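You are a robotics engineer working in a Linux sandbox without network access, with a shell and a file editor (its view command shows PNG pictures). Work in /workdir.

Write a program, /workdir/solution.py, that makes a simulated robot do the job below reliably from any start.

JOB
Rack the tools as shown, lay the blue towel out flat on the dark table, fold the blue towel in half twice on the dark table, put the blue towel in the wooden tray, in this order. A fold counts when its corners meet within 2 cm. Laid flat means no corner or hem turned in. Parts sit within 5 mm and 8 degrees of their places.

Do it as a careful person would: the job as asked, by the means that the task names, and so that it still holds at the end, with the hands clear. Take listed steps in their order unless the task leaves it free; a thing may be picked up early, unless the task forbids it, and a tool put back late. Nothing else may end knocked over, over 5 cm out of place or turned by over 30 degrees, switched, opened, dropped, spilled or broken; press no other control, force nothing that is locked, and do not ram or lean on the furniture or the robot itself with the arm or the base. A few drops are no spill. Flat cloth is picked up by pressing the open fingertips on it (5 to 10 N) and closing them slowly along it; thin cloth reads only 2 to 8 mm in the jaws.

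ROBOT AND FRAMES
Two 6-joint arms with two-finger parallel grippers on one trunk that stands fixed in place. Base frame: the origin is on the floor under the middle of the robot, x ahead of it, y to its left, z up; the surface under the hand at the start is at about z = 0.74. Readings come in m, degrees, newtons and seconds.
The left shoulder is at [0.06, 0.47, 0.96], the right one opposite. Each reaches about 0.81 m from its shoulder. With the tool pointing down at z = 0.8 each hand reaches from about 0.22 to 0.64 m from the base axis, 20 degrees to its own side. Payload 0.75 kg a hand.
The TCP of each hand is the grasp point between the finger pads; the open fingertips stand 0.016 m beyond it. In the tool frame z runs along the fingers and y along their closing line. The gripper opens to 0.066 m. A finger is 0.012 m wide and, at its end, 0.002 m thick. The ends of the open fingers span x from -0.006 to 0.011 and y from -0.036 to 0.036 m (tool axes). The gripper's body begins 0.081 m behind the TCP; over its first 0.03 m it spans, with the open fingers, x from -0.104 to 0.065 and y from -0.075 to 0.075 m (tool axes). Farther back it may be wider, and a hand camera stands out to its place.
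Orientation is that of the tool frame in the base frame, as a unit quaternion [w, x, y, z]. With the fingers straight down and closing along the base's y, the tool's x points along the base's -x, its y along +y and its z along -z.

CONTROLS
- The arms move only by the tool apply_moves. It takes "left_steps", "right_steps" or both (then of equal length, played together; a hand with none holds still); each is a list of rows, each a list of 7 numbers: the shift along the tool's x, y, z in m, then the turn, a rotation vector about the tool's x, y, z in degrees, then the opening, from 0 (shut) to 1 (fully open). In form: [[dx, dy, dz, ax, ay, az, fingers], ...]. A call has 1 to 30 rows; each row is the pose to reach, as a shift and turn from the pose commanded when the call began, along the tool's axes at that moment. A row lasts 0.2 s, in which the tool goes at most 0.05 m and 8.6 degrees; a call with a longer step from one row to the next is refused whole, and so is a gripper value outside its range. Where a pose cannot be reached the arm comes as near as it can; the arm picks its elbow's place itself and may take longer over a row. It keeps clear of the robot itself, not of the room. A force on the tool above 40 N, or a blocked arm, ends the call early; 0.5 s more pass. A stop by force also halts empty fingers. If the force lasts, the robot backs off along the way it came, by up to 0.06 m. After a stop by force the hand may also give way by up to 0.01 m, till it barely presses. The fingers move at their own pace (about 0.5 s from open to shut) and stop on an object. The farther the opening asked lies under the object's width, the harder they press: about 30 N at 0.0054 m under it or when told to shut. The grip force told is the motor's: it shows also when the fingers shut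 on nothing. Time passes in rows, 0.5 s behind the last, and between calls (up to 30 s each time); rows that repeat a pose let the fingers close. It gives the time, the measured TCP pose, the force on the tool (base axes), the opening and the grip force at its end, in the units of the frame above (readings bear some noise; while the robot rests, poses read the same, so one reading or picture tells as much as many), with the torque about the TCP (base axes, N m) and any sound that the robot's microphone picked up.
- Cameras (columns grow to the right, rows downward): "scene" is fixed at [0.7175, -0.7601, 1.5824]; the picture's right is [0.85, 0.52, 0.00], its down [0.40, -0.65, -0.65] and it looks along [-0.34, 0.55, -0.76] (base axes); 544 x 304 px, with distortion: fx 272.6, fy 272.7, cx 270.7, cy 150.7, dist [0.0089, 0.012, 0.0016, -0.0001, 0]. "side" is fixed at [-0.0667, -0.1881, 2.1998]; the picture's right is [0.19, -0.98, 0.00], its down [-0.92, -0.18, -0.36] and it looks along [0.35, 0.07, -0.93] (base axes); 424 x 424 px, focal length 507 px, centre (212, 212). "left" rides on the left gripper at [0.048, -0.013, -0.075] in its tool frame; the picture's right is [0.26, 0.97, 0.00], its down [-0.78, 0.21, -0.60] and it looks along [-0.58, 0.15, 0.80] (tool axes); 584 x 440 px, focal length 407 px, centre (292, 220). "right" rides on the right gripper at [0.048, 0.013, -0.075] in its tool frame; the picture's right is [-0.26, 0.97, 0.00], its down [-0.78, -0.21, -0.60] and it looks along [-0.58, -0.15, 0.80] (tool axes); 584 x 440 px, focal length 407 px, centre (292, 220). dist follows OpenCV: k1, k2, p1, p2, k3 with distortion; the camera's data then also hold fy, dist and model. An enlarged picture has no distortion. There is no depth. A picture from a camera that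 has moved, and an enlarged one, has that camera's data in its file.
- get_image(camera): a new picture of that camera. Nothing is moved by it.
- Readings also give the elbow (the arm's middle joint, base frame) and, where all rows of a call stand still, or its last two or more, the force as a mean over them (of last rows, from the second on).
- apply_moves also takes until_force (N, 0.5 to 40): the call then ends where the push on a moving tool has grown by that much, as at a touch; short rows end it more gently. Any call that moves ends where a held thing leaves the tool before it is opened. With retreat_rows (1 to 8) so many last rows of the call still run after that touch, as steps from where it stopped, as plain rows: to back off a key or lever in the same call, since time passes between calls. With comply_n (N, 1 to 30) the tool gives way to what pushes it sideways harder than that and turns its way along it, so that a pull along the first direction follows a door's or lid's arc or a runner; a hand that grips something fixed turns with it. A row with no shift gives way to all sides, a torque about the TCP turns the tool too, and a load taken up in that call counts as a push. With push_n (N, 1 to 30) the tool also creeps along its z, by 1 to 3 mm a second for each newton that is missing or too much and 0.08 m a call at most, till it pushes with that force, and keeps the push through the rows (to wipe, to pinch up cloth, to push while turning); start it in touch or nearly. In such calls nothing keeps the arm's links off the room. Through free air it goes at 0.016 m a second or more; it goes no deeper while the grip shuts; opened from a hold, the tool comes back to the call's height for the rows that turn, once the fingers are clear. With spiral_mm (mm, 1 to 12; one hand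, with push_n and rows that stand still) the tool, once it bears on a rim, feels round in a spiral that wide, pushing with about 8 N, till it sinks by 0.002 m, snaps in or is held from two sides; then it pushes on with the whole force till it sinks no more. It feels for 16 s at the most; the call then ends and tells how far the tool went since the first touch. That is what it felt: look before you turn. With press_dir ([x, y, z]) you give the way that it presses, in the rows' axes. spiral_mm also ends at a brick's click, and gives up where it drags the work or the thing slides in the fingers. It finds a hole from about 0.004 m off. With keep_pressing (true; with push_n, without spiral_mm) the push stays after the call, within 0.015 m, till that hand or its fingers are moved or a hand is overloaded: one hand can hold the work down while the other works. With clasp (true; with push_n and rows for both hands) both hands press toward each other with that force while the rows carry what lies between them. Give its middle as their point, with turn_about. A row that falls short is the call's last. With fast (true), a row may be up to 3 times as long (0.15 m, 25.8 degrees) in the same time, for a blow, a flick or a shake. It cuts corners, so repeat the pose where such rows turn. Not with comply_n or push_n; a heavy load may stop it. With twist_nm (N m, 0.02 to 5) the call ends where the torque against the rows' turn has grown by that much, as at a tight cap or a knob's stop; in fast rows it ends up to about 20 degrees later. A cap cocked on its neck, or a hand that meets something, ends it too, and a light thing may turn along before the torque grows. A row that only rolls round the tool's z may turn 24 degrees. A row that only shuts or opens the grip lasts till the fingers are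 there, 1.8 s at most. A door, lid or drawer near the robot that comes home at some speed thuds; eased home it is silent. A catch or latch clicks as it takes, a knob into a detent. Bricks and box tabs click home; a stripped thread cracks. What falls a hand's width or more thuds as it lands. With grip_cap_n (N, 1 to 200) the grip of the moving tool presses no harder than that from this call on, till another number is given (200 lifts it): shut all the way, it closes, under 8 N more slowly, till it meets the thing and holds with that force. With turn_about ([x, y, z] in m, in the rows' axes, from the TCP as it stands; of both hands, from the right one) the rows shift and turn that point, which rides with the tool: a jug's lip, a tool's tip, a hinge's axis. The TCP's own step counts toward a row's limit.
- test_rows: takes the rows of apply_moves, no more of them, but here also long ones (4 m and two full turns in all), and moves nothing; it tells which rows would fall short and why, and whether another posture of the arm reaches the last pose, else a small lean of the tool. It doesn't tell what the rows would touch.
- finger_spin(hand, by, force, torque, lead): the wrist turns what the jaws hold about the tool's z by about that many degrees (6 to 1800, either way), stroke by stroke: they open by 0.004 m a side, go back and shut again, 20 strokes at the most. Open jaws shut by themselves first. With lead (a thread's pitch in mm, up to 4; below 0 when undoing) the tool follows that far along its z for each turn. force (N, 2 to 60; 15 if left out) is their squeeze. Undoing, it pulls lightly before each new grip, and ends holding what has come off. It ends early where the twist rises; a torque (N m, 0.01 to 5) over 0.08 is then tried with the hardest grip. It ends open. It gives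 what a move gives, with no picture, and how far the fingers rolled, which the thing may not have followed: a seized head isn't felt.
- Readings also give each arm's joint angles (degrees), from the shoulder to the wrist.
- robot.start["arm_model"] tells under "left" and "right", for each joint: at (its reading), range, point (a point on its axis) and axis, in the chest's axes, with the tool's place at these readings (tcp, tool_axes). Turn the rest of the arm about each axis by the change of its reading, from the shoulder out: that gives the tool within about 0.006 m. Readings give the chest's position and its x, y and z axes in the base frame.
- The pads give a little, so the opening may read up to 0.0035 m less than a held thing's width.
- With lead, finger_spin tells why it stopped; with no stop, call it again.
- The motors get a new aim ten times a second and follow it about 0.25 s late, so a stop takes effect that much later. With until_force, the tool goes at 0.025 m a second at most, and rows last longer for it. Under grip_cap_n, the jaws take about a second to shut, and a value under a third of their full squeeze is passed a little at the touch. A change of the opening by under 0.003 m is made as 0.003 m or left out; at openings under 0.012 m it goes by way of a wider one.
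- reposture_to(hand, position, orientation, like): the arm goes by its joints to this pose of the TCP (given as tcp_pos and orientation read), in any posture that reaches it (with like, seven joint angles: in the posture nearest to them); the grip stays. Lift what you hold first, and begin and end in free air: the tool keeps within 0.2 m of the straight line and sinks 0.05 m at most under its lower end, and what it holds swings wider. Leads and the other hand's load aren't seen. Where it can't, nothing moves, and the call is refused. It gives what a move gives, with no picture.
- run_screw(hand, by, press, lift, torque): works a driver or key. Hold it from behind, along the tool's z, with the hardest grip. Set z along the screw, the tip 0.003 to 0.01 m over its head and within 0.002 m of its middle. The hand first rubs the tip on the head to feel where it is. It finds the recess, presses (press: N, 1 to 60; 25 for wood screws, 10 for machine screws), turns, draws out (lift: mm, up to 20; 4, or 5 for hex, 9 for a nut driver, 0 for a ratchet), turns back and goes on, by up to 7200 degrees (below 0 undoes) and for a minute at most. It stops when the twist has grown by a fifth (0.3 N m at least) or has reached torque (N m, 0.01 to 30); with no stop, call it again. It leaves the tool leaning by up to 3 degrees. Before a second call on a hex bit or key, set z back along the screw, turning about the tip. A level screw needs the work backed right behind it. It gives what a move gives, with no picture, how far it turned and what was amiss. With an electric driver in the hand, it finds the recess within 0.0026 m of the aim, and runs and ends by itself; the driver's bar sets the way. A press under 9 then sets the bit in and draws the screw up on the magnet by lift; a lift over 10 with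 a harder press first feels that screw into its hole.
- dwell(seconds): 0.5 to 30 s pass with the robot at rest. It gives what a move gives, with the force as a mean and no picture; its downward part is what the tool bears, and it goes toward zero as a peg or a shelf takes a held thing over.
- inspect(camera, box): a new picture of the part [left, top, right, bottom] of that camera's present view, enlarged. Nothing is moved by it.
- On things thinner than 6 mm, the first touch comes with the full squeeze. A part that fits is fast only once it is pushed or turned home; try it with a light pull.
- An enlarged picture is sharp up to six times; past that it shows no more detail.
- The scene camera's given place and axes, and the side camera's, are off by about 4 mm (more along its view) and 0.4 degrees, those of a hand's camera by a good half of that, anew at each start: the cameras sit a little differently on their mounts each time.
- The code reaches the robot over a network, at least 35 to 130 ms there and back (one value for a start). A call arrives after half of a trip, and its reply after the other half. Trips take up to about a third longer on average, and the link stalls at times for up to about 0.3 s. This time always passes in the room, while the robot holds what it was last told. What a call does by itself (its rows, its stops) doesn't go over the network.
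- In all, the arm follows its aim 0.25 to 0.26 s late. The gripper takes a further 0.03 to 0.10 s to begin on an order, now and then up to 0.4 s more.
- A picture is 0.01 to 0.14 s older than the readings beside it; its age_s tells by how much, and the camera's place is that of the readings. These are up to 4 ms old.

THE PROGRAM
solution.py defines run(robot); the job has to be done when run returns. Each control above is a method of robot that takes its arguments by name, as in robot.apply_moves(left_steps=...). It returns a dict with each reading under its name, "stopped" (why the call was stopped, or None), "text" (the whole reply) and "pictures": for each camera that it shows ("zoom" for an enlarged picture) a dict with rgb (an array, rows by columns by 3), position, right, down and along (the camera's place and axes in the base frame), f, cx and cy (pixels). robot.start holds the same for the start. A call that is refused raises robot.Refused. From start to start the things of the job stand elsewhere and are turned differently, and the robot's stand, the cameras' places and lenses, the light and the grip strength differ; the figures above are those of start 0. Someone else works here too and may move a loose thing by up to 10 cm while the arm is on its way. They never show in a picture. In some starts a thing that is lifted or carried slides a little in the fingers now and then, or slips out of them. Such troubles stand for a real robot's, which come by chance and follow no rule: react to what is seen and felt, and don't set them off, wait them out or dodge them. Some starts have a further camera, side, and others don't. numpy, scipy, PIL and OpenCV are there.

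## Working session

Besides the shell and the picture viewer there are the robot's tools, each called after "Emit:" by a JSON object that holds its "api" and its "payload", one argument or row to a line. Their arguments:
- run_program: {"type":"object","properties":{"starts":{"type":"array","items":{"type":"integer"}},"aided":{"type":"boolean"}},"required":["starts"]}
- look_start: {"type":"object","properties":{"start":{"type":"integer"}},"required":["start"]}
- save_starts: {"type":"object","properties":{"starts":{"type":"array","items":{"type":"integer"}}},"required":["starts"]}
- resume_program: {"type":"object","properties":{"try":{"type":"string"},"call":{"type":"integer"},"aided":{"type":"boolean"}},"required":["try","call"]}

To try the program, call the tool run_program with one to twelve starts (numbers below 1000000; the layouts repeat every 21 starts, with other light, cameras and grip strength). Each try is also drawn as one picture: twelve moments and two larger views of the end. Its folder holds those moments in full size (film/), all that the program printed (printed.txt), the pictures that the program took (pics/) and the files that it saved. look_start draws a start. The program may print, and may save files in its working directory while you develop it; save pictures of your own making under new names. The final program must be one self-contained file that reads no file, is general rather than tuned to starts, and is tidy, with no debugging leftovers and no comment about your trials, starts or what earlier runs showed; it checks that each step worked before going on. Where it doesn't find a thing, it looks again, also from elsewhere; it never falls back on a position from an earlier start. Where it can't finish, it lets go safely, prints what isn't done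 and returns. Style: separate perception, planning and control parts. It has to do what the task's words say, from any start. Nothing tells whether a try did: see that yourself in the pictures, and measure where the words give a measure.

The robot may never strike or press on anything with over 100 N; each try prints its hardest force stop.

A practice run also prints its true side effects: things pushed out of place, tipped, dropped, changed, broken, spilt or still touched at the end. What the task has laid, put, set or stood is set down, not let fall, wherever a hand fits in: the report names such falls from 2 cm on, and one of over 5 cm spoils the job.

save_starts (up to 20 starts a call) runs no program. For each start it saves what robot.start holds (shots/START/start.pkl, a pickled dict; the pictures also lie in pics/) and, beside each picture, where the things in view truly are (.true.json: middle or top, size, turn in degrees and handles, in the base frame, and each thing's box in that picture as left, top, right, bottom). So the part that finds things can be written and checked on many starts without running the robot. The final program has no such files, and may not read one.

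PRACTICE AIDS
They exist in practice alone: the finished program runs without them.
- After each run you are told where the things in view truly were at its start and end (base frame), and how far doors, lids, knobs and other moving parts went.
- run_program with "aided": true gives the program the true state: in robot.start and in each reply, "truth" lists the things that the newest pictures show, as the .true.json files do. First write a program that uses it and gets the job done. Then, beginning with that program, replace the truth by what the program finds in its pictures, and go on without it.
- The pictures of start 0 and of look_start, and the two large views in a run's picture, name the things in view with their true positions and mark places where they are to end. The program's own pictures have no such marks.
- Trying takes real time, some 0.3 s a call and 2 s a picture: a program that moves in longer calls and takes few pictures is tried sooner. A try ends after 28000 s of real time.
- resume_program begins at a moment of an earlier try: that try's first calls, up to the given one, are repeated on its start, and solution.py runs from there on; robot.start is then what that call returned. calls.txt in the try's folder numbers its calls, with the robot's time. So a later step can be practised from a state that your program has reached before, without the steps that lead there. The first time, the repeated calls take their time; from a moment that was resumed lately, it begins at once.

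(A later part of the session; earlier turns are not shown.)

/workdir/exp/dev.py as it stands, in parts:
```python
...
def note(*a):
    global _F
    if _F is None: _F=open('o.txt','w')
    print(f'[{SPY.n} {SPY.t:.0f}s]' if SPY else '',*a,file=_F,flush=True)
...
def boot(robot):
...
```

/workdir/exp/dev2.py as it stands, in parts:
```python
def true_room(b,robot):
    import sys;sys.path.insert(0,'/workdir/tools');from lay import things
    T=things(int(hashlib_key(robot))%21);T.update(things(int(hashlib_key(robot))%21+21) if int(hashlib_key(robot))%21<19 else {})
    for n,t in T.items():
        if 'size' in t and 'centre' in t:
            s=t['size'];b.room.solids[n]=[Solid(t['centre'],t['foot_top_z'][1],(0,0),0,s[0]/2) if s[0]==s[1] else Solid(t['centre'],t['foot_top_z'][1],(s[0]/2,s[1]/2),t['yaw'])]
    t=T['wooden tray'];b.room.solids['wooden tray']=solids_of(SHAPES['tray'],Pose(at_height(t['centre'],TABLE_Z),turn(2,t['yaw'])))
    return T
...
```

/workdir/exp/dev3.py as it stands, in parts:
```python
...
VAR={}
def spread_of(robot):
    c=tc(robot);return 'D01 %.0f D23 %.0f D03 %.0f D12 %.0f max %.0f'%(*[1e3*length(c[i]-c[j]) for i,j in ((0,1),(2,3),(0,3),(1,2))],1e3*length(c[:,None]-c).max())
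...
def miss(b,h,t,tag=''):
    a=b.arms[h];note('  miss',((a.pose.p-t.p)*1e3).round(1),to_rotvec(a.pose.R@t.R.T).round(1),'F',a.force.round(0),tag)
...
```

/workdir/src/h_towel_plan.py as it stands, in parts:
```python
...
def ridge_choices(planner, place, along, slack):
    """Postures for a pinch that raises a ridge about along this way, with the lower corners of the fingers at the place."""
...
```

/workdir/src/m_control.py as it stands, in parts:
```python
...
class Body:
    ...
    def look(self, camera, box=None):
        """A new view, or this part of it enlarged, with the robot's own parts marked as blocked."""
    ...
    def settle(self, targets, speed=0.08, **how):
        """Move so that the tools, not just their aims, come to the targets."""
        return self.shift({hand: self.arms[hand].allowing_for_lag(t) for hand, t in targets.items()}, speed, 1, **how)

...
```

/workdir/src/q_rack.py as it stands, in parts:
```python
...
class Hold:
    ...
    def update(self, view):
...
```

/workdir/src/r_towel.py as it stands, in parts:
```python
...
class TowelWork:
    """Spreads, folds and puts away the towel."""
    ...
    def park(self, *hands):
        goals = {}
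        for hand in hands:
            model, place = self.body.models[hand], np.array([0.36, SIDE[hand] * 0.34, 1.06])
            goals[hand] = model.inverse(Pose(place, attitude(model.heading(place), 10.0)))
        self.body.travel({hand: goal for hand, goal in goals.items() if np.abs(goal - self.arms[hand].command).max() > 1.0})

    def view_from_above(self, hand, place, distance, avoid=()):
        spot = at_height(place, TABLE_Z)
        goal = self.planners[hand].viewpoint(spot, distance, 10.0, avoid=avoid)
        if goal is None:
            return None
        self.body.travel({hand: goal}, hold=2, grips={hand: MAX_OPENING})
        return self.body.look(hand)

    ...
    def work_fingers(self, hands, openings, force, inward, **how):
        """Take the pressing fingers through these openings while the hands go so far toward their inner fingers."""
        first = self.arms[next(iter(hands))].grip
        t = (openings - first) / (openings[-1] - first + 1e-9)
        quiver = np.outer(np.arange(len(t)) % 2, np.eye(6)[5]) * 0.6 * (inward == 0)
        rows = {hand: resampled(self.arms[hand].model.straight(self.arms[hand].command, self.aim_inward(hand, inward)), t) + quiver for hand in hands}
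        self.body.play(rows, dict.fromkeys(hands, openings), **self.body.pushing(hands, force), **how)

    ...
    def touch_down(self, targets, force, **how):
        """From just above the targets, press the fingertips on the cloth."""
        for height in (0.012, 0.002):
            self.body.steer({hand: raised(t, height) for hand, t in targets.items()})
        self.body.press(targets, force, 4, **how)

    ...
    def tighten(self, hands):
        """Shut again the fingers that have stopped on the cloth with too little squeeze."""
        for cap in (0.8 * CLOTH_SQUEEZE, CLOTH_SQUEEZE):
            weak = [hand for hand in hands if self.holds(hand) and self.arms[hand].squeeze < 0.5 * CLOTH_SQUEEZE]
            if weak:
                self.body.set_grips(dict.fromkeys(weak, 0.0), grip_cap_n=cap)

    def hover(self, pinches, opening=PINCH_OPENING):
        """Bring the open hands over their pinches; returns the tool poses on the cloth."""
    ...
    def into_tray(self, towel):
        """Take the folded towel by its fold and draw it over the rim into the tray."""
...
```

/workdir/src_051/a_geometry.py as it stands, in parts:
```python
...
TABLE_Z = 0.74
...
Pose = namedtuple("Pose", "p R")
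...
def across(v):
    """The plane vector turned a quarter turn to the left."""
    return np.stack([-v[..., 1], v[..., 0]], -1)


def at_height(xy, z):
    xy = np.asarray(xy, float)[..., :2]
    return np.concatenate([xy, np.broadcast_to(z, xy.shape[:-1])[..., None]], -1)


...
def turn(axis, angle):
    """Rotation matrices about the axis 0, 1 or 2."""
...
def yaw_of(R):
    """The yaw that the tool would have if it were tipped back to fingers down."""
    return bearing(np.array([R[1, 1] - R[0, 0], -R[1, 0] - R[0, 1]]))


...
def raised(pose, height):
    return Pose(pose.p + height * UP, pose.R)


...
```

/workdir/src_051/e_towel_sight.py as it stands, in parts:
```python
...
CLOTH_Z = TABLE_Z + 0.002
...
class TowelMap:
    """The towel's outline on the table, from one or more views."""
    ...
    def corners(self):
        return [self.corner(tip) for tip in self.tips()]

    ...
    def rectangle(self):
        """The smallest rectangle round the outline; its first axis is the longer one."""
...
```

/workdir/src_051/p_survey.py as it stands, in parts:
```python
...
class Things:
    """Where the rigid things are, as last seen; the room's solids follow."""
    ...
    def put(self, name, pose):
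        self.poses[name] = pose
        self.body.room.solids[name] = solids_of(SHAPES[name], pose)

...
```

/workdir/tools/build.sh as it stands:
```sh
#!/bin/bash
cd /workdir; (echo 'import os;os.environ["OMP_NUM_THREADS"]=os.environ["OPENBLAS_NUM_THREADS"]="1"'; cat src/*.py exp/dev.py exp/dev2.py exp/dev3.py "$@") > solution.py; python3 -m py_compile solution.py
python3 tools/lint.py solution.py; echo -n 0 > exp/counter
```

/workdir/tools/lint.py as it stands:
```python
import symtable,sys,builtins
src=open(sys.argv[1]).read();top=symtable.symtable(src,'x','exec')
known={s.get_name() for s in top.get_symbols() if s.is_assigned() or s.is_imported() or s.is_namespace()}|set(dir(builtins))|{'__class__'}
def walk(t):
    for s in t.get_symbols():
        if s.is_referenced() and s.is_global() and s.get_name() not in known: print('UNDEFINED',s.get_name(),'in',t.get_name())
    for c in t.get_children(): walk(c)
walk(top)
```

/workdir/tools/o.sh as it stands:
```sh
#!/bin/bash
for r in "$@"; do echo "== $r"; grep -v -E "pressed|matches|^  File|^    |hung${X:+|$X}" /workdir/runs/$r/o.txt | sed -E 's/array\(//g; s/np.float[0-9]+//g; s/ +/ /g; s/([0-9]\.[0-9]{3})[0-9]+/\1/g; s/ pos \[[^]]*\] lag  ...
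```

Emit:
{"api": "resume_program", "payload": {
  "try": "054_start98",
  "call": 195,
  "aided": true
}}

```text
start 98: the program ran to its end; ended at 372 s after 37 calls; force stops 0; side effects: none; picture: runs/056_start98/film.png
truly, at the start (base frame, m): tool stand middle [0.61, 0.401, 0.766], turned 94.0 degrees; small shaker middle [0.394, 0.551, 0.789], turned 128.0 degrees; copper jigger middle [0.361, 0.415, 0.776], turned -30.0 degrees; walnut muddler middle [0.629, 0.554, 0.816], turned -174.0 degrees; short bar spoon middle [0.285, 0.377, 0.757], turned -90.0 degrees; strainer top middle [0.457, 0.412, 0.764], turned -64.0 degrees; shaker cap middle [0.456, 0.268, 0.751], turned 134.0 degrees; blue towel middle [0.626, -0.236, 0.76], its own corners [[0.63, -0.317, 0.744], [0.729, -0.297, 0.741], [0.647, -0.232, 0.798], [0.505, -0.258, 0.741]], 23% lying open; dark table top [0.63, 0.1, 0.74], turned -90.0 degrees; wooden tray top [0.372, -0.237, 0.746], turned -88.0 degrees; wooden tray middle [0.372, -0.237, 0.755], turned -88.0 degrees; spoon rest middle [0.285, 0.382, 0.748], turned -90.0 degrees
truly, at the end (base frame, m): tool stand middle [0.61, 0.401, 0.766], turned 94.0 degrees; small shaker middle [0.394, 0.551, 0.789], turned 128.0 degrees; copper jigger middle [0.361, 0.415, 0.776], turned -30.0 degrees; walnut muddler middle [0.629, 0.554, 0.816], turned -174.0 degrees; short bar spoon middle [0.285, 0.377, 0.757], turned -90.0 degrees; strainer top middle [0.457, 0.412, 0.764], turned -64.0 degrees; shaker cap middle [0.505, 0.522, 0.751], turned 135.0 degrees; blue towel middle [0.375, -0.197, 0.761], its own corners [[0.283, -0.171, 0.747], [0.357, -0.093, 0.758], [0.427, -0.049, 0.774], [0.316, -0.138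, 0.747]], 32% lying open; dark table top [0.63, 0.1, 0.74], turned -90.0 degrees; wooden tray top [0.372, -0.237, 0.746], turned -88.0 degrees; wooden tray middle [0.372, -0.237, 0.755], turned -88.0 degrees; spoon rest middle [0.285, 0.382, 0.748], turned -90.0 degrees
wall 190 cpu 1
```

```bash
cd /workdir; W=260 tools/o.sh 056_start98; ls runs/056_start98/pics | tr '\n' ' '; cat tools/sh.py | head -30
```

```text
== 056_start98
[0 319s] tray est-true [0. 0. 0.] tilt .0/0
[4 326s] [30 36] [-72 90]
~ R 12.9/12 [14 338s] first w 12.9/12 tip [-26. 3. 7.] [324 -86 749] [322 -85 744] [320 -88] [324 -89] open .24 D01 5 D23 4 D03 9 D12 4 max 9
[16 340s] up w 3.4/12 tip [-44. -3. 26.] [320 -89 747] [318 -86 744] [316 -89] [320 -90] open .22 D01 5 D23 4 D03 6 D12 4 max 6
[18 342s] open w 32.3/0 tip [-44. -5. 26.] [320 -90 746] [318 -86 744] [316 -89] [320 -90] open .23 D01 5 D23 4 D03 5 D12 4 max 6
[20 344s] down w 32.3/0 tip [-44. 4. 19.] [320 -90 746] [318 -86 744] [316 -89] [320 -90] open .23 D01 5 D23 4 D03 5 D12 4 max 6
[22 346s] face w 1.6/13 tip [-44. 5. 19.] [320 -90 746] [318 -86 744] [316 -89] [320 -90] open .22 D01 5 D23 4 D03 5 D12 4 max 6
[29 360s] tray .011 [304 -4 778] [386 31] [461 12] [336 -14 751] open .16 D01 97 D23 128 D03 43 D12 77 max 162
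[32 365s] tray [284 -171 747] [357 -93 758] [427 -49 775] [316 -138 747] open .3 D01 107 D23 145 D03 46 D12 84 max 190
[37 372s] TRAY [.321 .161] [283 -171 747] [357 -93 758] [427 -49 774] [316 -138 747] open .32 D01 108 D23 145 D03 47 D12 84 max 191
232_right.json 232_right.png 248_right.json 248_right.png 250_right.json 250_right.png 252_right.json 252_right.png 254_right.json 254_right.png 256_right.json 256_right.png 264_scene.json 264_scene.png 267_scene.json 267_scene.png 272_right.json 272_right.png import sys
from lib import *
# usage: sh.py cols scale run:calls,... ...
cols=int(sys.argv[1]);sc=float(sys.argv[2]);ims=[];lab=[]
for a in sys.argv[3:]:
    run,calls=a.split(':');L,M,V=allviews(run,('left','right','scene','side'));S=[]
    for c in calls.split(','):
        if '-' in c: a,b=c.split('-');S+=range(int(a),int(b or 9999)+1)
        else: S.append(int(c))
    for c in S:
        if c not in V: continue
        v=V[c];im=v.rgb.copy();t=tr(v,'blue towel');hand=v.cam in HANDS
        im=up(im) if hand else im[:,:,::-1].copy()
        if t and not os.environ.get('NOT'):
            for k,p in enumerate(t['own_corners']):
                q,d=v.project(np.array(p))
                if d<=0.01: continue
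                q=np.array(v.size)-1-q if hand else q;q=tuple(int(x) for x in q);cv2.circle(im,q,4,(0,0,255),1);cv2.putText(im,str(k),(q[0]+5,q[1]),0,.5,(0,0,255),1)
        ims.append(im);lab.append(f"{run.split('start')[1]}:{c} {v.cam}")
mont(ims,'/workdir/view/a.png',cols,sc,lab)
```

```bash
cd /workdir/tools; rm -f ../view/a.png; python sh.py 3 0.8 056_start98:14,16,18,20,22,37 2>&1 | tail -3
```

```text
(no output)
```

View /workdir/view/a.png

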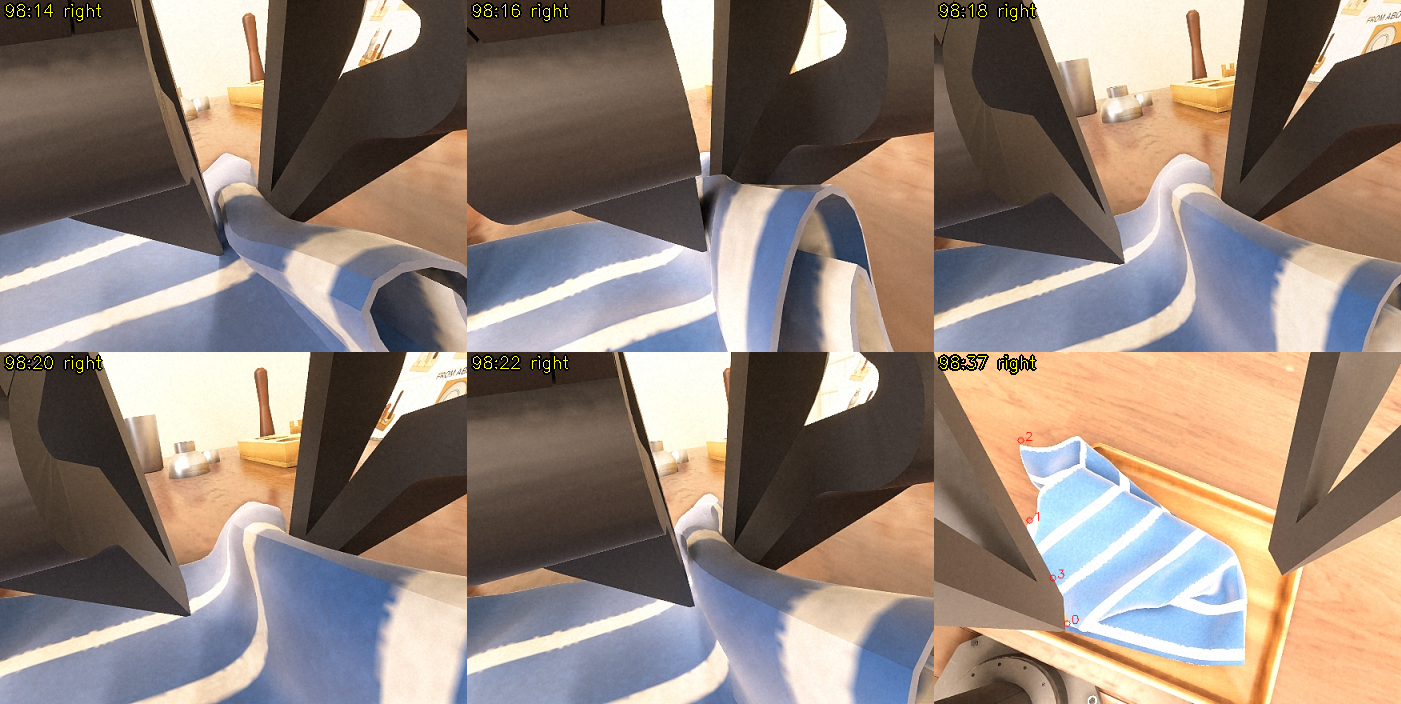

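```bash
cd /workdir; cat exp/dev.py exp/dev2.py exp/dev3.py | cut -c1-260; cat src/m_control.py
```

```text
import pickle, time, os, sys, traceback
np.set_printoptions(precision=4,suppress=True,linewidth=200)
class Spy:
    def __init__(s,robot):
        s.r=robot;s.start=robot.start;s.Refused=robot.Refused;s.truth={};s.body=None
        if robot.start.get('t',1)>0:
            z=pickle.load(open('/workdir/cal/start%s.pkl'%hashlib_key(robot),'rb')) if os.path.exists('/workdir/cal/start%s.pkl'%hashlib_key(robot)) else pickle.load(open('/workdir/shots/%s/start.pkl'%hashlib_key(robot),'rb'))
            s.start={**z,**robot.start,'pictures':z['pictures'],'arm_model':z['arm_model']}
        elif int(hashlib_key(robot))>39: pickle.dump(dict(robot.start),open('/workdir/cal/start%s.pkl'%hashlib_key(robot),'wb'))
        s.f=open('log.stream','wb');s.n=0;s.t=robot.start.get('t',0);s.rec('start',{},s.start,0)
    def rec(s,name,k,r,w):
        d=dict(r);d['pictures']={c:{a:(cv2.imencode('.png',v)[1] if a=='rgb' else v) for a,v in p.items()} for c,p in r.get('pictures',{}).items()};d['wall']=w
        if s.body: d['errors']={h:m.errors.copy() for h,m in s.body.models.items()}
        for t in r.get('truth') or []: s.truth[t['name']+('T' if 'top' in t else '')]=t
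        s.t=r.get('t',s.t)
        pickle.dump((name,k,d),s.f);s.f.flush()
    def __getattr__(s,name):
        def f(**k):
            if s.t>globals().get('TMAX',1e9): raise SystemExit('time cap')
            t=time.time();r=getattr(s.r,name)(**k);s.n+=1;s.rec(name,k,r,time.time()-t)
            ex={a:b for a,b in r.items() if not a.startswith(('left_','right_','chest','truth','text','pictures','taken','stops so','stopped in')) and 'joints allow' not in a and a!='t' and b}
            if ex: note('   !',ex)
            return r
        return f
_F=None;SPY=None
def note(*a):
    global _F
    if _F is None: _F=open('o.txt','w')
    print(f'[{SPY.n} {SPY.t:.0f}s]' if SPY else '',*a,file=_F,flush=True)
def show(b,h,tag=''):
    a=b.arms[h];note(tag,h,'pos',(a.pose.p*1e3).round(1),'lag',((a.pose.p-a.aim.p)*1e3).round(1),'F',a.force.round(1),'w',a.width,b.reply[h+'_finger_force'])
def run(robot):
    global SPY
    SPY=Spy(robot);t=time.time();c=time.process_time()
    try: main(SPY)
    except SystemExit as e: note(e)
    except BaseException: note(traceback.format_exc());print(traceback.format_exc()[-200:])
    print('wall %.0f cpu %.0f'%(time.time()-t,time.process_time()-c))
def boot(robot):
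    b=Body(robot);robot.body=b;cv2.setNumThreads(1)
    f='/workdir/cal/%s.pkl'%hashlib_key(robot)
    if robot.start['t']>0:
        for h,e in pickle.load(open(f,'rb')).items(): b.models[h].errors=e
        for h in HANDS:
            b.arms[h].command_known=False
            if b.arms[h].width<.015: b.arms[h].grip=0
        return b,None
    if os.path.exists(f) and not globals().get('SURVEY_ALWAYS'):
        for h,e in pickle.load(open(f,'rb')).items(): b.models[h].errors=e
        return b,None
    views,m=survey(b);note('matches',m,*[b.models[h].errors.round(3) for h in HANDS])
    pickle.dump({h:b.models[h].errors for h in HANDS},open(f,'wb'))
    return b,views
def hashlib_key(robot): return os.path.basename(os.getcwd()).split('start')[1].split('_')[0]
def true_room(b,robot):
    import sys;sys.path.insert(0,'/workdir/tools');from lay import things
    T=things(int(hashlib_key(robot))%21);T.update(things(int(hashlib_key(robot))%21+21) if int(hashlib_key(robot))%21<19 else {})
    for n,t in T.items():
        if 'size' in t and 'centre' in t:
            s=t['size'];b.room.solids[n]=[Solid(t['centre'],t['foot_top_z'][1],(0,0),0,s[0]/2) if s[0]==s[1] else Solid(t['centre'],t['foot_top_z'][1],(s[0]/2,s[1]/2),t['yaw'])]
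    t=T['wooden tray'];b.room.solids['wooden tray']=solids_of(SHAPES['tray'],Pose(at_height(t['centre'],TABLE_Z),turn(2,t['yaw'])))
    return T
def corners(robot): return ' '.join(str(c) for c in (np.array(robot.truth['blue towel']['own_corners'])*1000).round().astype(int))+' open %s'%robot.truth['blue towel']['lies_open'] if 'blue towel' in robot.truth else ''
def plan_pinch(pl,*a,**k):
    c=pinch_choices(pl,*a,**k);return (0,c[0]) if c else None
def tc(robot,k=None):
    c=np.array(robot.truth['blue towel']['own_corners']);return c if k is None else c[k]
def snap(b,h,tag=''):
    b.look(h);note(tag,'w %.4f'%b.arms[h].width,'F',b.arms[h].force.round(0),'tip',(b.arms[h].fingertip*1e3).round(0),corners(b.robot))
def ramp(b,grips,step=.005,hold=0):
    n=max(int(np.ceil(max(abs(b.arms[h].grip-g) for h,g in grips.items())/step)),1)
    qv=np.outer(np.arange(n+hold)%2,np.eye(6)[5])*0.8
    b.play({h:b.arms[h].command+qv for h in grips},{h:np.append(np.linspace(b.arms[h].grip,g,n+1)[1:],[g]*hold) for h,g in grips.items()})
def down(b,h,place,closing,opening,depth=-.005,slack=10):
    f=plan_pinch(b.planners[h],place,direction(closing),slack=slack,other=False);t=b.models[h].forward(f[1].posture)
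    b.travel({h:b.models[h].inverse(raised(t,.06))},hold=1,grips={h:opening},gap=.015)
    for z in (.025,.008,depth): b.settle({h:raised(t,z)})
    return t
def move(b,h,d,speed=.06,**k):
    a=b.arms[h].aim;b.shift({h:Pose(a.p+np.array(d),a.R)},speed,1,**k)
def variant():
    import fcntl
    with open('/workdir/exp/counter','r+') as f:
        fcntl.flock(f,fcntl.LOCK_EX);n=int(f.read() or 0);f.seek(0);f.write(str(n+1));f.truncate()
    note('variant',n);print('variant',n);return n
def remove(b,T,name,to,h='left'):
    t=T[name];c=np.array(t['centre']);b.room.solids.pop(name)
    f=plan_pinch(b.planners[h],c[:2],direction(0.),slack=90.,z=c[2]-.005,other=False);p=b.models[h].forward(f[1].posture)
    b.travel({h:b.models[h].inverse(raised(p,.09))},hold=1,grips={h:.066},gap=.015);b.settle({h:p});b.set_grips({h:0.});b.lift([h],.15)
    q=Pose(at_height(to,p.p[2]+.01),p.R);b.travel({h:b.models[h].inverse(raised(q,.12))},gap=.01);b.settle({h:q});b.set_grips({h:.066});b.lift([h],.15)
def shove(b,T,name,d,h='left'):
    t=T[name];c=np.array(t['centre']);b.room.solids.pop(name)
    f=plan_pinch(b.planners[h],c[:2],direction(0.),slack=90.,z=t['foot_top_z'][1],other=False);p=b.models[h].forward(f[1].posture)
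    b.travel({h:b.models[h].inverse(raised(p,.05))},hold=1,grips={h:.02},gap=.015);b.settle({h:raised(p,.01)});b.settle({h:raised(p,-.006)});move(b,h,d);b.lift([h],.1)
def edge_pinch(b,W,h,edge,way,d=.036,out=.012,L=5.,F=8.,an=1):
    a=b.arms[h];op=d+out
    f=plan_pinch(b.planners[h],edge+(d-op/2)*way,way,slack=0.,other=False);t=b.models[h].forward(f[1].posture);s=f[1].inner;W.inner[h]=s
    t=raised(tool_at(t.p+t.R@FINGERTIP,t.R@turn(0,-s*L)),op/2*abs(np.sin(np.radians(L)))-.002)
    b.travel({h:b.models[h].inverse(raised(t,.035))},hold=1,grips={h:op},gap=.005)
    for z in (.01,-.001): b.settle({h:raised(t,z)})
    b.press([h],F,4);l0=s*np.degrees(np.arcsin(a.pose.R[2,1]));b.look(h)
    W.work_fingers([h],np.append(np.linspace(op,0,9)[1:],[0.]*3),F,an,grip_cap_n=15);b.look(h)
    note('edge %.1f/%.0f'%(a.width*1e3,a.squeeze),'lean %.1f'%l0,'tip',(a.fingertip*1e3).round(),'off %.0f'%((a.fingertip[:2]-edge)@way*1e3),corners(b.robot))
VAR={}
def spread_of(robot):
    c=tc(robot);return 'D01 %.0f D23 %.0f D03 %.0f D12 %.0f max %.0f'%(*[1e3*length(c[i]-c[j]) for i,j in ((0,1),(2,3),(0,3),(1,2))],1e3*length(c[:,None]-c).max())
def tray_of(T):
    t=T['wooden tray'];return Rectangle(np.array(t['centre'][:2]),turn(2,t['yaw'])[:2,:2].T,0)
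NAMES={'stand':'tool stand','shaker':'small shaker','strainer':'strainer top','jigger':'copper jigger','muddler':'walnut muddler','spoon':'short bar spoon','cap':'shaker cap','tray':'wooden tray','leaflet':'leaflet'}
def miss(b,h,t,tag=''):
    a=b.arms[h];note('  miss',((a.pose.p-t.p)*1e3).round(1),to_rotvec(a.pose.R@t.R.T).round(1),'F',a.force.round(0),tag)
def told(b,name,pose):
    t=b.robot.truth.get(NAMES[name])
    if not t: return ''
    mid=pose.p+pose.R@(UP*(SHAFT_Z-.001 if name=='spoon' else t['size'][2]/2 if name=='stand' else SHAPES[name].height/2))
    return 'est-true %s tilt %.1f/%s'%(((mid-t['centre'])*1e3).round(1),np.degrees(np.arccos(min(pose.R[2,2],1))),t.get('tilt'))
def seated(b,name):
    T=b.robot.truth;t=T.get(NAMES[name]);s=T.get('tool stand')
    if not(t and s): return ''
    d=(np.array(t['centre'])-s['centre'])@turn(2,s['yaw']);w=HOLES['shaker'][:2] if name in STACK else HOLES[name][:2] if name in HOLES else (0,FORK_Y)
    return '%s foot %.3f tilt %s%s'%(((d[:2]-w)*1e3).round(1),t['foot_top_z'][0],t.get('tilt'),' yaw %.0f'%wrap(t['yaw']-s['yaw']) if name=='spoon' else '')
def true_wall(b):
    import sys;sys.path.insert(0,'/workdir/tools');from lay import things
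    b.room.wall_y=things(int(hashlib_key(None))%21)['dark tableT']['top'][1]+.74
def offset(b,name):
    T=b.robot.truth;t=T.get(NAMES[name]);s=T.get(NAMES[PARTS[name].support])
    if PARTS[name].support=='stand' or not(t and s): return seated(b,name)
    return '%s foot %.3f tilt %s/%s'%(((np.array(t['centre'])-s['centre'])[:2]*1e3).round(1),t['foot_top_z'][0],t.get('tilt'),s.get('tilt'))
def foot_off(b,name):
    T=b.robot.truth;t=T.get(NAMES[name]);s=T.get(NAMES[PARTS[name].support])
    if not(t and s): return ''
    c=np.array(s['centre'])+(turn(2,s['yaw'])@at_height(HOLES[name][:2],0) if name in HOLES else 0)
    return 'TRUE %s tilt %s'%(((np.array(t['centre'])-c)[:2]*1e3).round(1),t.get('tilt'))

def corners_now(W,look=True):
    if look: W.body.look('scene')
    return corners(W.body.robot)
# ======================================================================================
# Control: moving the arms
# ======================================================================================

NO_CAP = 200.0  # the grip cap that leaves the full squeeze
SLACK = np.array([0.12, 0.85, 0.37, 0.1, 0.15, 0.1])  # how far each joint's friction lets it trail its command, either way
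JOINT_STIFFNESS = 4.0  # N m a degree
TOOL_STIFFNESS = 800.0  # N a metre, upward


class Arm:
    """What is known of one arm: its model, the joint angles last commanded and the latest readings."""

    def __init__(self, hand, start):
        self.hand = hand
        self.model = ArmModel(hand, start)
        self.take_readings(start)
        self.command = self.joints
        self.command_known = True
        self.slack, self.sag = np.zeros((2, 6))
        self.grip = self.width

    def take_readings(self, reply):
        w, x, y, z = reply[self.hand + "_orientation"]
        self.read = Pose(np.array(reply[self.hand + "_tcp_pos"]), Rotation.from_quat([x, y, z, w]).as_matrix())
        self.angles = [float(angle) for angle in reply[self.hand + "_joint angles"]]
        self.force = np.array(reply.get(self.hand + "_mean force", reply[self.hand + "_force"]))
        self.width = reply[self.hand + "_gripper_width"]
        self.squeeze = reply[self.hand + "_finger_force"]

    @property
    def joints(self):
        return self.model.true_joints(self.read, self.angles)

    @property
    def command(self):
        """The true joint angles that the arm would have without the sag and friction of its joints."""
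        return self._sent + self.model.errors[:6]

    @command.setter
    def command(self, q):
        self._sent = q - self.model.errors[:6]

    @property
    def pose(self):
        """Where the tool truly is."""
        return self.model.forward(self.joints)

    @property
    def aim(self):
        return self.model.forward(self.command)

    @property
    def fingertip(self):
        return self.pose.p + self.pose.R @ FINGERTIP

    def allowing_for_lag(self, target):
        """The aim that brings the tool to the target if it keeps its present lag."""
        pose, aim = self.pose, self.aim
        return Pose(target.p + aim.p - pose.p, aim.R @ pose.R.T @ target.R)

    def take_commands(self, path):
        """Note the commands that were just run. Over short moves the sag is averaged, since each ends a little off by chance."""
        weight = 1.0 if np.abs(path[-1] - self.command).max() > 4.0 else 0.75
        for step in np.diff(np.vstack([self.command, path]), axis=0):
            self.slack = np.clip(self.slack + step, -SLACK, SLACK)
        self.command = path[-1]
        self.sag += weight * (self.command - self.slack - self.joints - self.sag)

    def leading(self, target):
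        """Commands that take up the joints' slack at once and then lead the tool straight to the target."""
        path = self.model.straight(self.joints, target)
        way = path[-1] - (self.command - self.slack - self.sag)
        return np.vstack([self.command, path + self.sag + np.where(np.abs(way) > 0.06, np.sign(way) * SLACK, self.slack)])

    def give_under(self, force):
        """How far the commands have to run ahead of the joints for a push of this force straight down."""
        heights = self.model.forward(self.joints + 0.01 * np.vstack([np.zeros(6), np.eye(6)])).p[:, 2]
        return force * (heights[0] - heights[1:]) / np.radians(0.01) / JOINT_STIFFNESS

    def rows(self, path, grips):
        p, R = self.model.forward(self._sent)
        poses = self.model.forward(path - self.model.errors[:6])
        shifts, turns = (poses.p - p) @ R, to_rotvec(R.T @ poses.R)
        return np.column_stack([shifts, turns, np.clip(grips / MAX_OPENING, 0.0, 1.0)]).tolist()


def eased(count):
    """Fractions of a way for so many rows, with a gentle start and end."""
    speed = np.minimum(np.minimum(np.arange(count) + 1, count - np.arange(count)), 2.5)
    return np.cumsum(speed) / speed.sum()


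def resampled(path, fractions):
    return np.stack([np.interp(fractions, np.linspace(0.0, 1.0, len(path)), column) for column in path.T], -1)


class Body:
    """Both arms and the cameras. All poses and angles are true ones; the readings' errors are dealt with here."""

    ROW_TIME = 0.2

    def __init__(self, robot):
        self.robot = robot
        self.room = Room()
        self.arms = {hand: Arm(hand, robot.start) for hand in HANDS}
        self.models = {hand: arm.model for hand, arm in self.arms.items()}
        self.planners = {hand: Planner(self.arms[hand], self.arms[OTHER[hand]], self.room) for hand in HANDS}
        self.fixed_cameras = [name for name in robot.start["pictures"] if name not in HANDS]
        self.reply = robot.start

    def _call(self, name, **arguments):
        try:
            self.reply = getattr(self.robot, name)(**arguments)
        except self.robot.Refused as refusal:
            note('REFUSED', name, refusal)  #DEV
            raise Trouble("the robot refused a call: %s" % refusal) from refusal
        for arm in self.arms.values():
            arm.take_readings(self.reply)

    def look(self, camera, box=None):
        """A new view, or this part of it enlarged, with the robot's own parts marked as blocked."""
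        if box is None:
            picture = self.robot.get_image(camera=camera)["pictures"][camera]
        else:
            picture = self.robot.inspect(camera=camera, box=box)["pictures"]["zoom"]
        view = View(picture, self.models[camera], self.arms[camera].width) if camera in HANDS else View(picture)
        for hand, arm in self.arms.items():
            if hand != camera:
                view.hide_balls(*arm.model.balls(arm.joints, arm.width))
        return view

    def wait(self, seconds):
        self._call("dwell", seconds=seconds)

    def play(self, rows, grips=None, **how):
        """Run rows of joint angles, the same number for each hand. Returns whether all of them were run."""
        count = len(next(iter(rows.values())))
        grips = {hand: np.broadcast_to((grips or {}).get(hand, self.arms[hand].grip), count) for hand in rows}
        for part in np.array_split(np.arange(count), -(-count // 30)):
            steps = {hand + "_steps": self.arms[hand].rows(rows[hand][part], grips[hand][part]) for hand in rows}
            self._call("apply_moves", **steps, **how)
            cut_short = bool(self.reply["stopped"]) or any("out of reach" in key for key in self.reply)
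            for hand in rows:
                arm = self.arms[hand]
                arm.grip = float(grips[hand][part[-1]])
                arm.take_commands(rows[hand][part])
                if cut_short:
                    arm.command, arm.command_known, arm.sag = arm.joints, False, np.zeros(6)
                elif "push_n" in how:
                    aim = arm.aim
                    way = aim.R @ how.get("press_dir", (0.0, 0.0, 1.0))
                    crept = way * ((arm.pose.p - aim.p) @ way + 0.003)
                    arm.command, arm.command_known = arm.model.inverse(Pose(aim.p + crept, aim.R)), False
            if cut_short:
                return False
        return True

    def follow(self, paths, speed=0.2, hold=0, grips=None, **how):
        """Lead the hands along their paths in step, at this speed at the most, and stay for some rows."""
        fine = np.linspace(0.0, 1.0, 129)
        costs = np.full(128, 1e-4)
        for hand, path in paths.items():
            q = resampled(path, fine)
            p, R = self.models[hand].forward(q)
            costs = np.max([costs, length(np.diff(p, axis=0)) / (speed * self.ROW_TIME), np.abs(np.diff(q, axis=0)).max(1) / 12.0,
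                            length(to_rotvec(np.swapaxes(R[:-1], 1, 2) @ R[1:])) / 7.8], 0)
        count = int(np.ceil(costs.sum()))
        while np.diff(eased(count), prepend=0.0).max() * costs.sum() > 1.0:
            count += 1
        stations = np.interp(np.append(eased(count), [1.0] * hold) * costs.sum(), np.append(0.0, np.cumsum(costs)), fine)
        return self.play({hand: resampled(path, stations) for hand, path in paths.items()}, grips, **how)

    def glide(self, goals, speed=0.2, hold=0, grips=None):
        """Go straight to these postures."""
        paths = {hand: self.models[hand].glide(self.arms[hand].command, goal) for hand, goal in goals.items()}
        return self.follow(paths, speed, hold, grips)

    def travel(self, goals, speed=0.2, hold=0, grips=None, gap=0.03, **how):
        """Go to these postures by free routes; both arms at once if they keep clear of each other that way."""
        for hand in goals:
            self.regain_command(hand)
        if len(goals) == 2:
            paths = {hand: self.planners[hand].route(goal, gap, other=False, **how) for hand, goal in goals.items()}
            apart = [self.planners["left"].clearance(paths["left"], other=other, **how) for other in (paths["right"], False)]
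            if (apart[0] >= np.minimum(apart[1], min(apart[0][0], apart[0][-1], 0.03))).all():
                return self.follow(paths, speed, hold, grips)
        order = sorted(goals, key=lambda hand: -self.planners[hand].clearance(goals[hand], **how))
        return all([self.follow({hand: self.planners[hand].route(goals[hand], gap, **how)}, speed, hold, grips) for hand in order])

    def shift(self, aims, speed=0.1, hold=0, grips=None, **how):
        """Move the aims straight to poses nearby."""
        paths = {hand: self.models[hand].straight(self.arms[hand].command, aim) for hand, aim in aims.items()}
        for hand, path in paths.items():
            if np.abs(np.diff(path, axis=0)).max() > 20.0:
                paths[hand] = self.models[hand].glide(self.arms[hand].command, path[-1])
        return self.follow(paths, speed, hold, grips, **how)

    def lift(self, hands, height, speed=0.1, **how):
        """Raise the hands by this height, or by as much of it as their joints allow."""
        aims = {}
        for hand in hands:
            arm = self.arms[hand]
            ease = arm.model.ease(arm.model.straight(arm.command, raised(arm.aim, height)))
            aims[hand] = raised(arm.aim, height * np.cumprod(ease[1:] > min(ease[0], 0.0) - 1.0).mean())
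        return self.shift(aims, speed, **how)

    def settle(self, targets, speed=0.08, **how):
        """Move so that the tools, not just their aims, come to the targets."""
        return self.shift({hand: self.arms[hand].allowing_for_lag(t) for hand, t in targets.items()}, speed, 1, **how)

    def steer(self, targets, speed=0.08):
        """Bring the tools straight to targets nearby, as exactly as the joints' friction allows."""
        return self.follow({hand: self.arms[hand].leading(target) for hand, target in targets.items()}, speed, 1)

    def home_in(self, hand, target, tolerance):
        """Come down to just over the target, and try for a while to get plumb over it within the tolerance."""
        for count, height in enumerate((0.009, 0.0045, 0.004, 0.0035, 0.003, 0.003)):
            if count < 2 or length((self.arms[hand].pose.p - target.p)[:2]) > tolerance:
                self.steer({hand: raised(target, height)})
                miss(self, hand, raised(target, height))  #DEV

    def sink(self, hand, goal, force, beyond=0.0):
        """Go plumb down to the goal or so far beyond, pushing with up to this force or till something clicks; then ease off.

        Returns how far over the goal the tool stays, and whether there was a click.
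        """
        arm, push, click = self.arms[hand], 0.0, False
        for _ in range(25):
            height, more = arm.pose.p[2] - goal.p[2], min(4.0, force + 0.5 - push)
            if click or push >= force or height < 0.0015 - beyond:
                break
            if push > 2.5:
                plumb = 0.6 * (arm.model.inverse(raised(goal, height)) - arm.joints)
                went = self.follow({hand: np.array([arm.command, arm.command + plumb + arm.give_under(more)])}, 0.08, 1)
            else:
                push, more = push / 2, min(more, TOOL_STIFFNESS * (height + beyond))
                went = self.steer({hand: raised(goal, height - more / TOOL_STIFFNESS)})
            push = max(push + more - TOOL_STIFFNESS * (height - (arm.pose.p[2] - goal.p[2])), 0.0) * went
            click = "snap" in (self.reply.get("heard") or "")
            miss(self, hand, goal, 'push %.0f' % push)  #DEV
            if not went:
                break
        if push > 2.5:
            self.follow({hand: np.array([arm.command, arm.command - arm.give_under(np.clip(arm.force[2], 0.0, push))])}, 0.08, 1)
            miss(self, hand, goal, 'eased')  #DEV
        return arm.pose.p[2] - goal.p[2], click

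    def set_grips(self, grips, rows=1, **how):
        """Open or shut the fingers evenly over so many rows, the arms at rest."""
        t = np.arange(1, rows + 1) / rows
        ramps = {hand: self.arms[hand].grip + t * (grip - self.arms[hand].grip) for hand, grip in grips.items()}
        return self.play({hand: np.tile(self.arms[hand].command, (rows, 1)) for hand in grips}, ramps, **how)

    def pushing(self, hands, force, way=-UP):
        """What a call needs to push with this force: one hand this way, two hands each along its fingers."""
        first, *others = hands
        return {"push_n": force} if others else {"push_n": force, "press_dir": (self.arms[first].aim.R.T @ way).tolist()}

    def press(self, hands, force, rows, way=-UP, **how):
        """Creep on till the tools push with that force."""
        return self.set_grips({hand: self.arms[hand].grip for hand in hands}, rows, **self.pushing(hands, force, way), **how)

    def regain_command(self, hand):
        """In free air, give the arm an absolute pose again after a call that ended at an unknown one."""
        arm = self.arms[hand]
        if not arm.command_known:
            pose = raised(arm.read, 0.008)
            x, y, z, w = Rotation.from_matrix(pose.R).as_quat()
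            with suppress(Trouble):
                self._call("reposture_to", hand=hand, position=pose.p.tolist(), orientation=[w, x, y, z], like=arm.angles)
                arm.command, arm.command_known = arm.model.inverse(pose) + arm.model.errors[:6], True
```

```bash
cd /workdir; cat > exp/f10.py <<'EOF'
TMAX=520
def take(W,edge,outward):
    b=W.body;arm=W.arms['right'];r=b.robot
    def st(tag,look='right'):
        b.look(look);note(tag,'w %.1f/%.0f'%(arm.width*1e3,arm.squeeze),'tip %s'%((arm.fingertip-at_height(edge,TABLE_Z))*1e3).round(),corners(r),spread_of(r))
    W.park('left')
    ch=ridge_choices(W.planners['right'],edge-VAR['inset']*outward+VAR['side']*across(outward),outward,0.)
    T=W.hover({'right':ch[0]},VAR['op']);t=raised(T['right'],.004);note(round(np.degrees(np.arccos(-t.R[2,2]))),round(yaw_of(t.R)))
    b.settle({'right':raised(t,.028)});st('over')
    W.touch_down({'right':t},VAR['F']);miss(b,'right',t);st('down')
    W.work_fingers(['right'],np.append(np.linspace(VAR['op'],0.,9)[1:],[0.]*3),VAR['F'],0,grip_cap_n=VAR['sq']);st('shut')
    W.tighten(['right'])
    return outward
def main(robot):
    b,_=boot(robot);T=true_room(b,robot);X=Things(b);W=TowelWork(b,X);W.place=np.array(T['blue towel']['centre'][:2])
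    t=T['wooden tray'];b.room.solids.pop('wooden tray');X.put('tray',Pose(at_height(t['centre'],TABLE_Z),turn(2,t['yaw'])));X.sight_again=lambda n:True
    VAR.update(inset=.010,side=0.,op=.056,F=9.,sq=20.,tray=((-.25,.21),(-.20,.165),(-.12,.09),(-.05,.05),(.075,.028)))
    W.take_packet=lambda towel:take(W,np.array([.484,-.004]),np.array([1.,0.]))
    W.into_tray(None);W.place=np.array(t['centre'][:2]);v=W.view_from_above('right',W.place,.35);note('TRAY',TowelMap([v],CLOTH_Z+.009).rectangle().size,corners(robot),spread_of(robot))
EOF
tools/build.sh exp/f10.py; cd tools; cat top.py | head -30; rm -f ../view/a.png; python sh.py 3 0.8 054_start98:49,50,53,61,63,66 2>&1 | tail -3
```

```text
import sys
from lib import *
# top.py cols step radius run:calls
cols=int(sys.argv[1]);step=float(sys.argv[2]);rad=float(sys.argv[3]);ims=[];lab=[]
for a in sys.argv[4:]:
    run,calls=a.split(':');L,M,V=allviews(run)
    for g in calls.split(','):
        if g[0]=='m':
            k=int([l for l in open('/workdir/runs/%s/o.txt'%run) if l.startswith('[%s '%g[1:]) and 'MAP' in l][0].split()[3]);vs=[V[c] for c in sorted(V) if c<=int(g[1:])][-k:]
        elif '-' in g: a,b=g.split('-');vs=[V[c] for c in range(int(a),int(b or 9999)+1) if c in V]
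        else: vs=[V[int(c)] for c in g.split('+')]
        t=[tr(v,'blue towel') for v in vs if tr(v,'blue towel')];t=t[-1] if t else None
        ch=Chart.around(t['centre'] if t else TowelMap(vs).centre,rad,step);P=ch.places();best=np.zeros(ch.shape);im=np.zeros(ch.shape+(3,),np.uint8)
        for k,v in enumerate(vs):
            w=v.coverage(ch,.742,.4)/(.1+length(P-v.pose.p[:2]));m=w>best;im[m]=v.flatten(v.rgb,ch,.742)[m];best=np.maximum(best,w)
        im=up(im)
        for k,p in enumerate(t['own_corners'] if t else []):
            q=tuple(int(x) for x in (np.array(ch.shape)-1-ch.cell(np.array(p)))[::-1]);cv2.circle(im,q,3,(0,0,255),1);cv2.putText(im,f'{k}:{(p[2]-.74)*1e3:.0f}',(q[0]+5,q[1]),0,.4,(0,0,255),1)
        ims.append(im);lab.append(f"{run.split('start')[1]}:{g}")
mont(ims,'/workdir/view/a.png',cols,1,lab)
```

View /workdir/view/a.png

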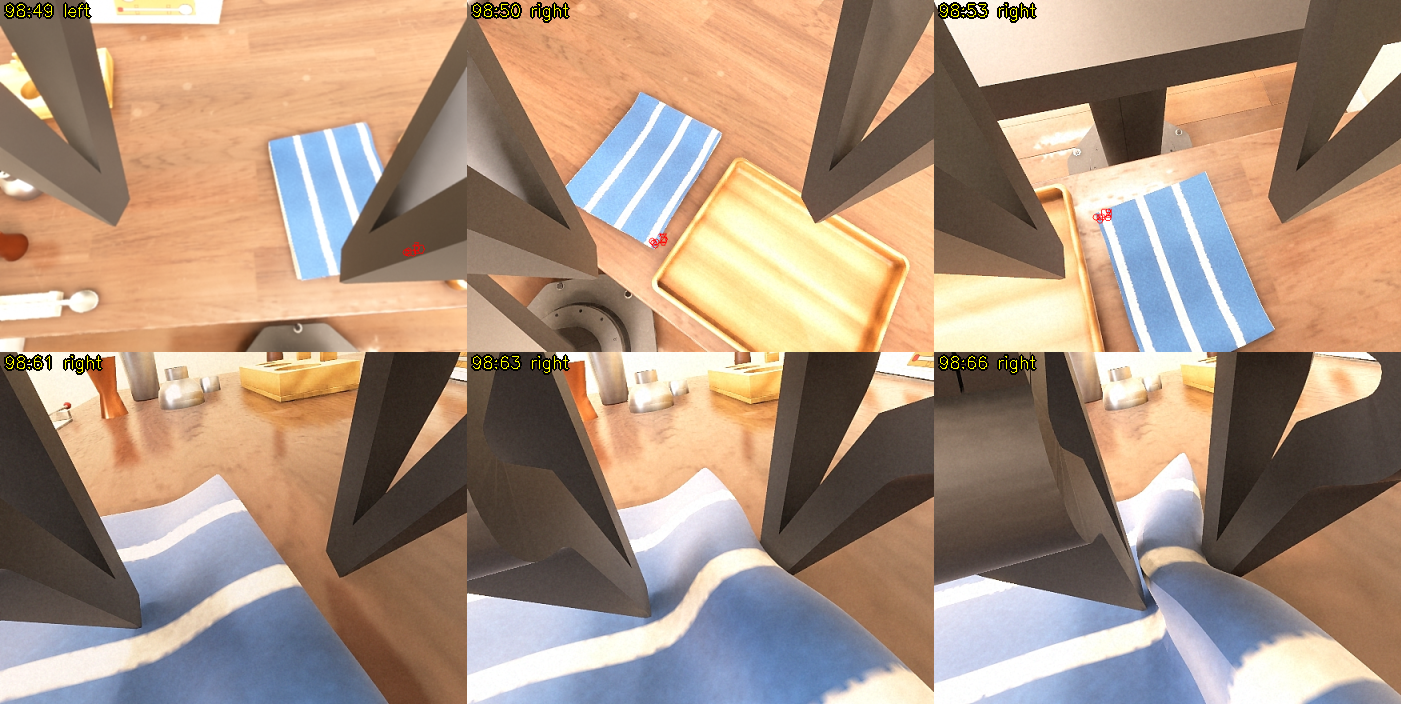

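Emit:
{"api": "resume_program", "payload": {
  "try": "054_start98",
  "call": 195,
  "aided": true
}}

```text
start 98: the program ran to its end; ended at 330 s after 10 calls; force stops 0; side effects: bar towel is still touched; picture: runs/057_start98/film.png
truly, at the start (base frame, m): tool stand middle [0.61, 0.401, 0.766], turned 94.0 degrees; small shaker middle [0.394, 0.551, 0.789], turned 128.0 degrees; copper jigger middle [0.361, 0.415, 0.776], turned -30.0 degrees; walnut muddler middle [0.629, 0.554, 0.816], turned -174.0 degrees; short bar spoon middle [0.285, 0.377, 0.757], turned -90.0 degrees; strainer top middle [0.457, 0.412, 0.764], turned -64.0 degrees; shaker cap middle [0.456, 0.268, 0.751], turned 134.0 degrees; blue towel middle [0.626, -0.236, 0.76], its own corners [[0.63, -0.317, 0.744], [0.729, -0.297, 0.741], [0.647, -0.232, 0.798], [0.505, -0.258, 0.741]], 23% lying open; dark table top [0.63, 0.1, 0.74], turned -90.0 degrees; wooden tray top [0.372, -0.237, 0.746], turned -88.0 degrees; wooden tray middle [0.372, -0.237, 0.755], turned -88.0 degrees; spoon rest middle [0.285, 0.382, 0.748], turned -90.0 degrees
truly, at the end (base frame, m): tool stand middle [0.61, 0.401, 0.766], turned 94.0 degrees; small shaker middle [0.394, 0.551, 0.789], turned 128.0 degrees; copper jigger middle [0.361, 0.415, 0.776], turned -30.0 degrees; walnut muddler middle [0.629, 0.554, 0.816], turned -174.0 degrees; short bar spoon middle [0.285, 0.377, 0.757], turned -90.0 degrees; strainer top middle [0.457, 0.412, 0.764], turned -64.0 degrees; shaker cap middle [0.505, 0.522, 0.751], turned 135.0 degrees; blue towel middle [0.392, -0.007, 0.743], its own corners [[0.328, -0.096, 0.746], [0.32, -0.086, 0.744], [0.318, -0.089, 0.742],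 [0.322, -0.09, 0.741]], 27% lying open; dark table top [0.63, 0.1, 0.74], turned -90.0 degrees; wooden tray top [0.372, -0.237, 0.746], turned -88.0 degrees; wooden tray middle [0.372, -0.237, 0.755], turned -88.0 degrees; spoon rest middle [0.285, 0.382, 0.748], turned -90.0 degrees
solution.py:2372: RuntimeWarning: Mean of empty slice.
  return tips.mean(0), tips[0] - tips[-1]
  ret = ret.dtype.type(ret / rcount)
        ~~~~~~~~~~^^
  File "solution.py", line 2372, in grips
    return tips.mean(0), tips[0] - tips[-1]
                         ~~~~^^^
IndexError: index 0 is out of bounds for axis 0 with size 0

wall 21 cpu 0
```

```bash
cd /workdir; W=260 tools/o.sh 057_start98 | head -8; cd tools;  rm -f ../view/a.png; python sh.py 3 0.8 057_start98:1-12 2>&1 | tail -3
```

```text
== 057_start98
[0 319s] tray est-true [0. 0. 0.] tilt .0/0
[2 322s] 21 180
[4 323s] over w 55.5/0 tip [-7. 1. 37.] [306 -92 745] [308 -85 743] [307 -88] [310 -89] open .27 D01 8 D23 3 D03 6 D12 3 max 8
[7 327s] miss [4.5 3. -2.3] [.7 -1.1 .4] F [-3. -5. 5.] 
[8 327s] down w 55.9/1 tip [-3. 3. 6.] [309 -93 745] [308 -85 743] [307 -88] [310 -89] open .27 D01 8 D23 3 D03 6 D12 3 max 8
[10 330s] shut w .0/26 tip [3. 1. 5.] [328 -96 746] [320 -86 744] [318 -89] [322 -90] open .27 D01 13 D23 4 D03 10 D12 4 max 13
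[10 330s] Traceback most recent call last:
```

View /workdir/view/a.png

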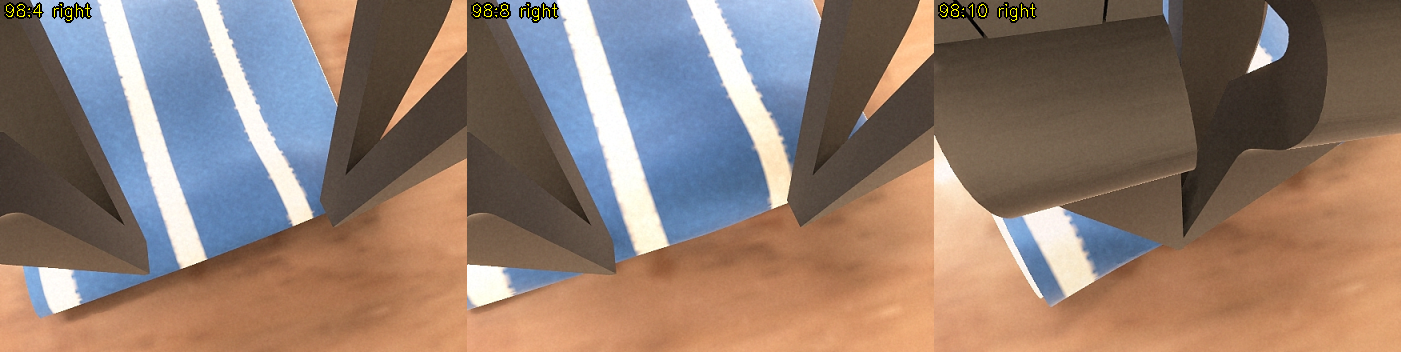

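```bash
cd /workdir; sed -i 's/inset=.010/inset=.021/' exp/f10.py; tools/build.sh exp/f10.py
```

```text
(no output)
```

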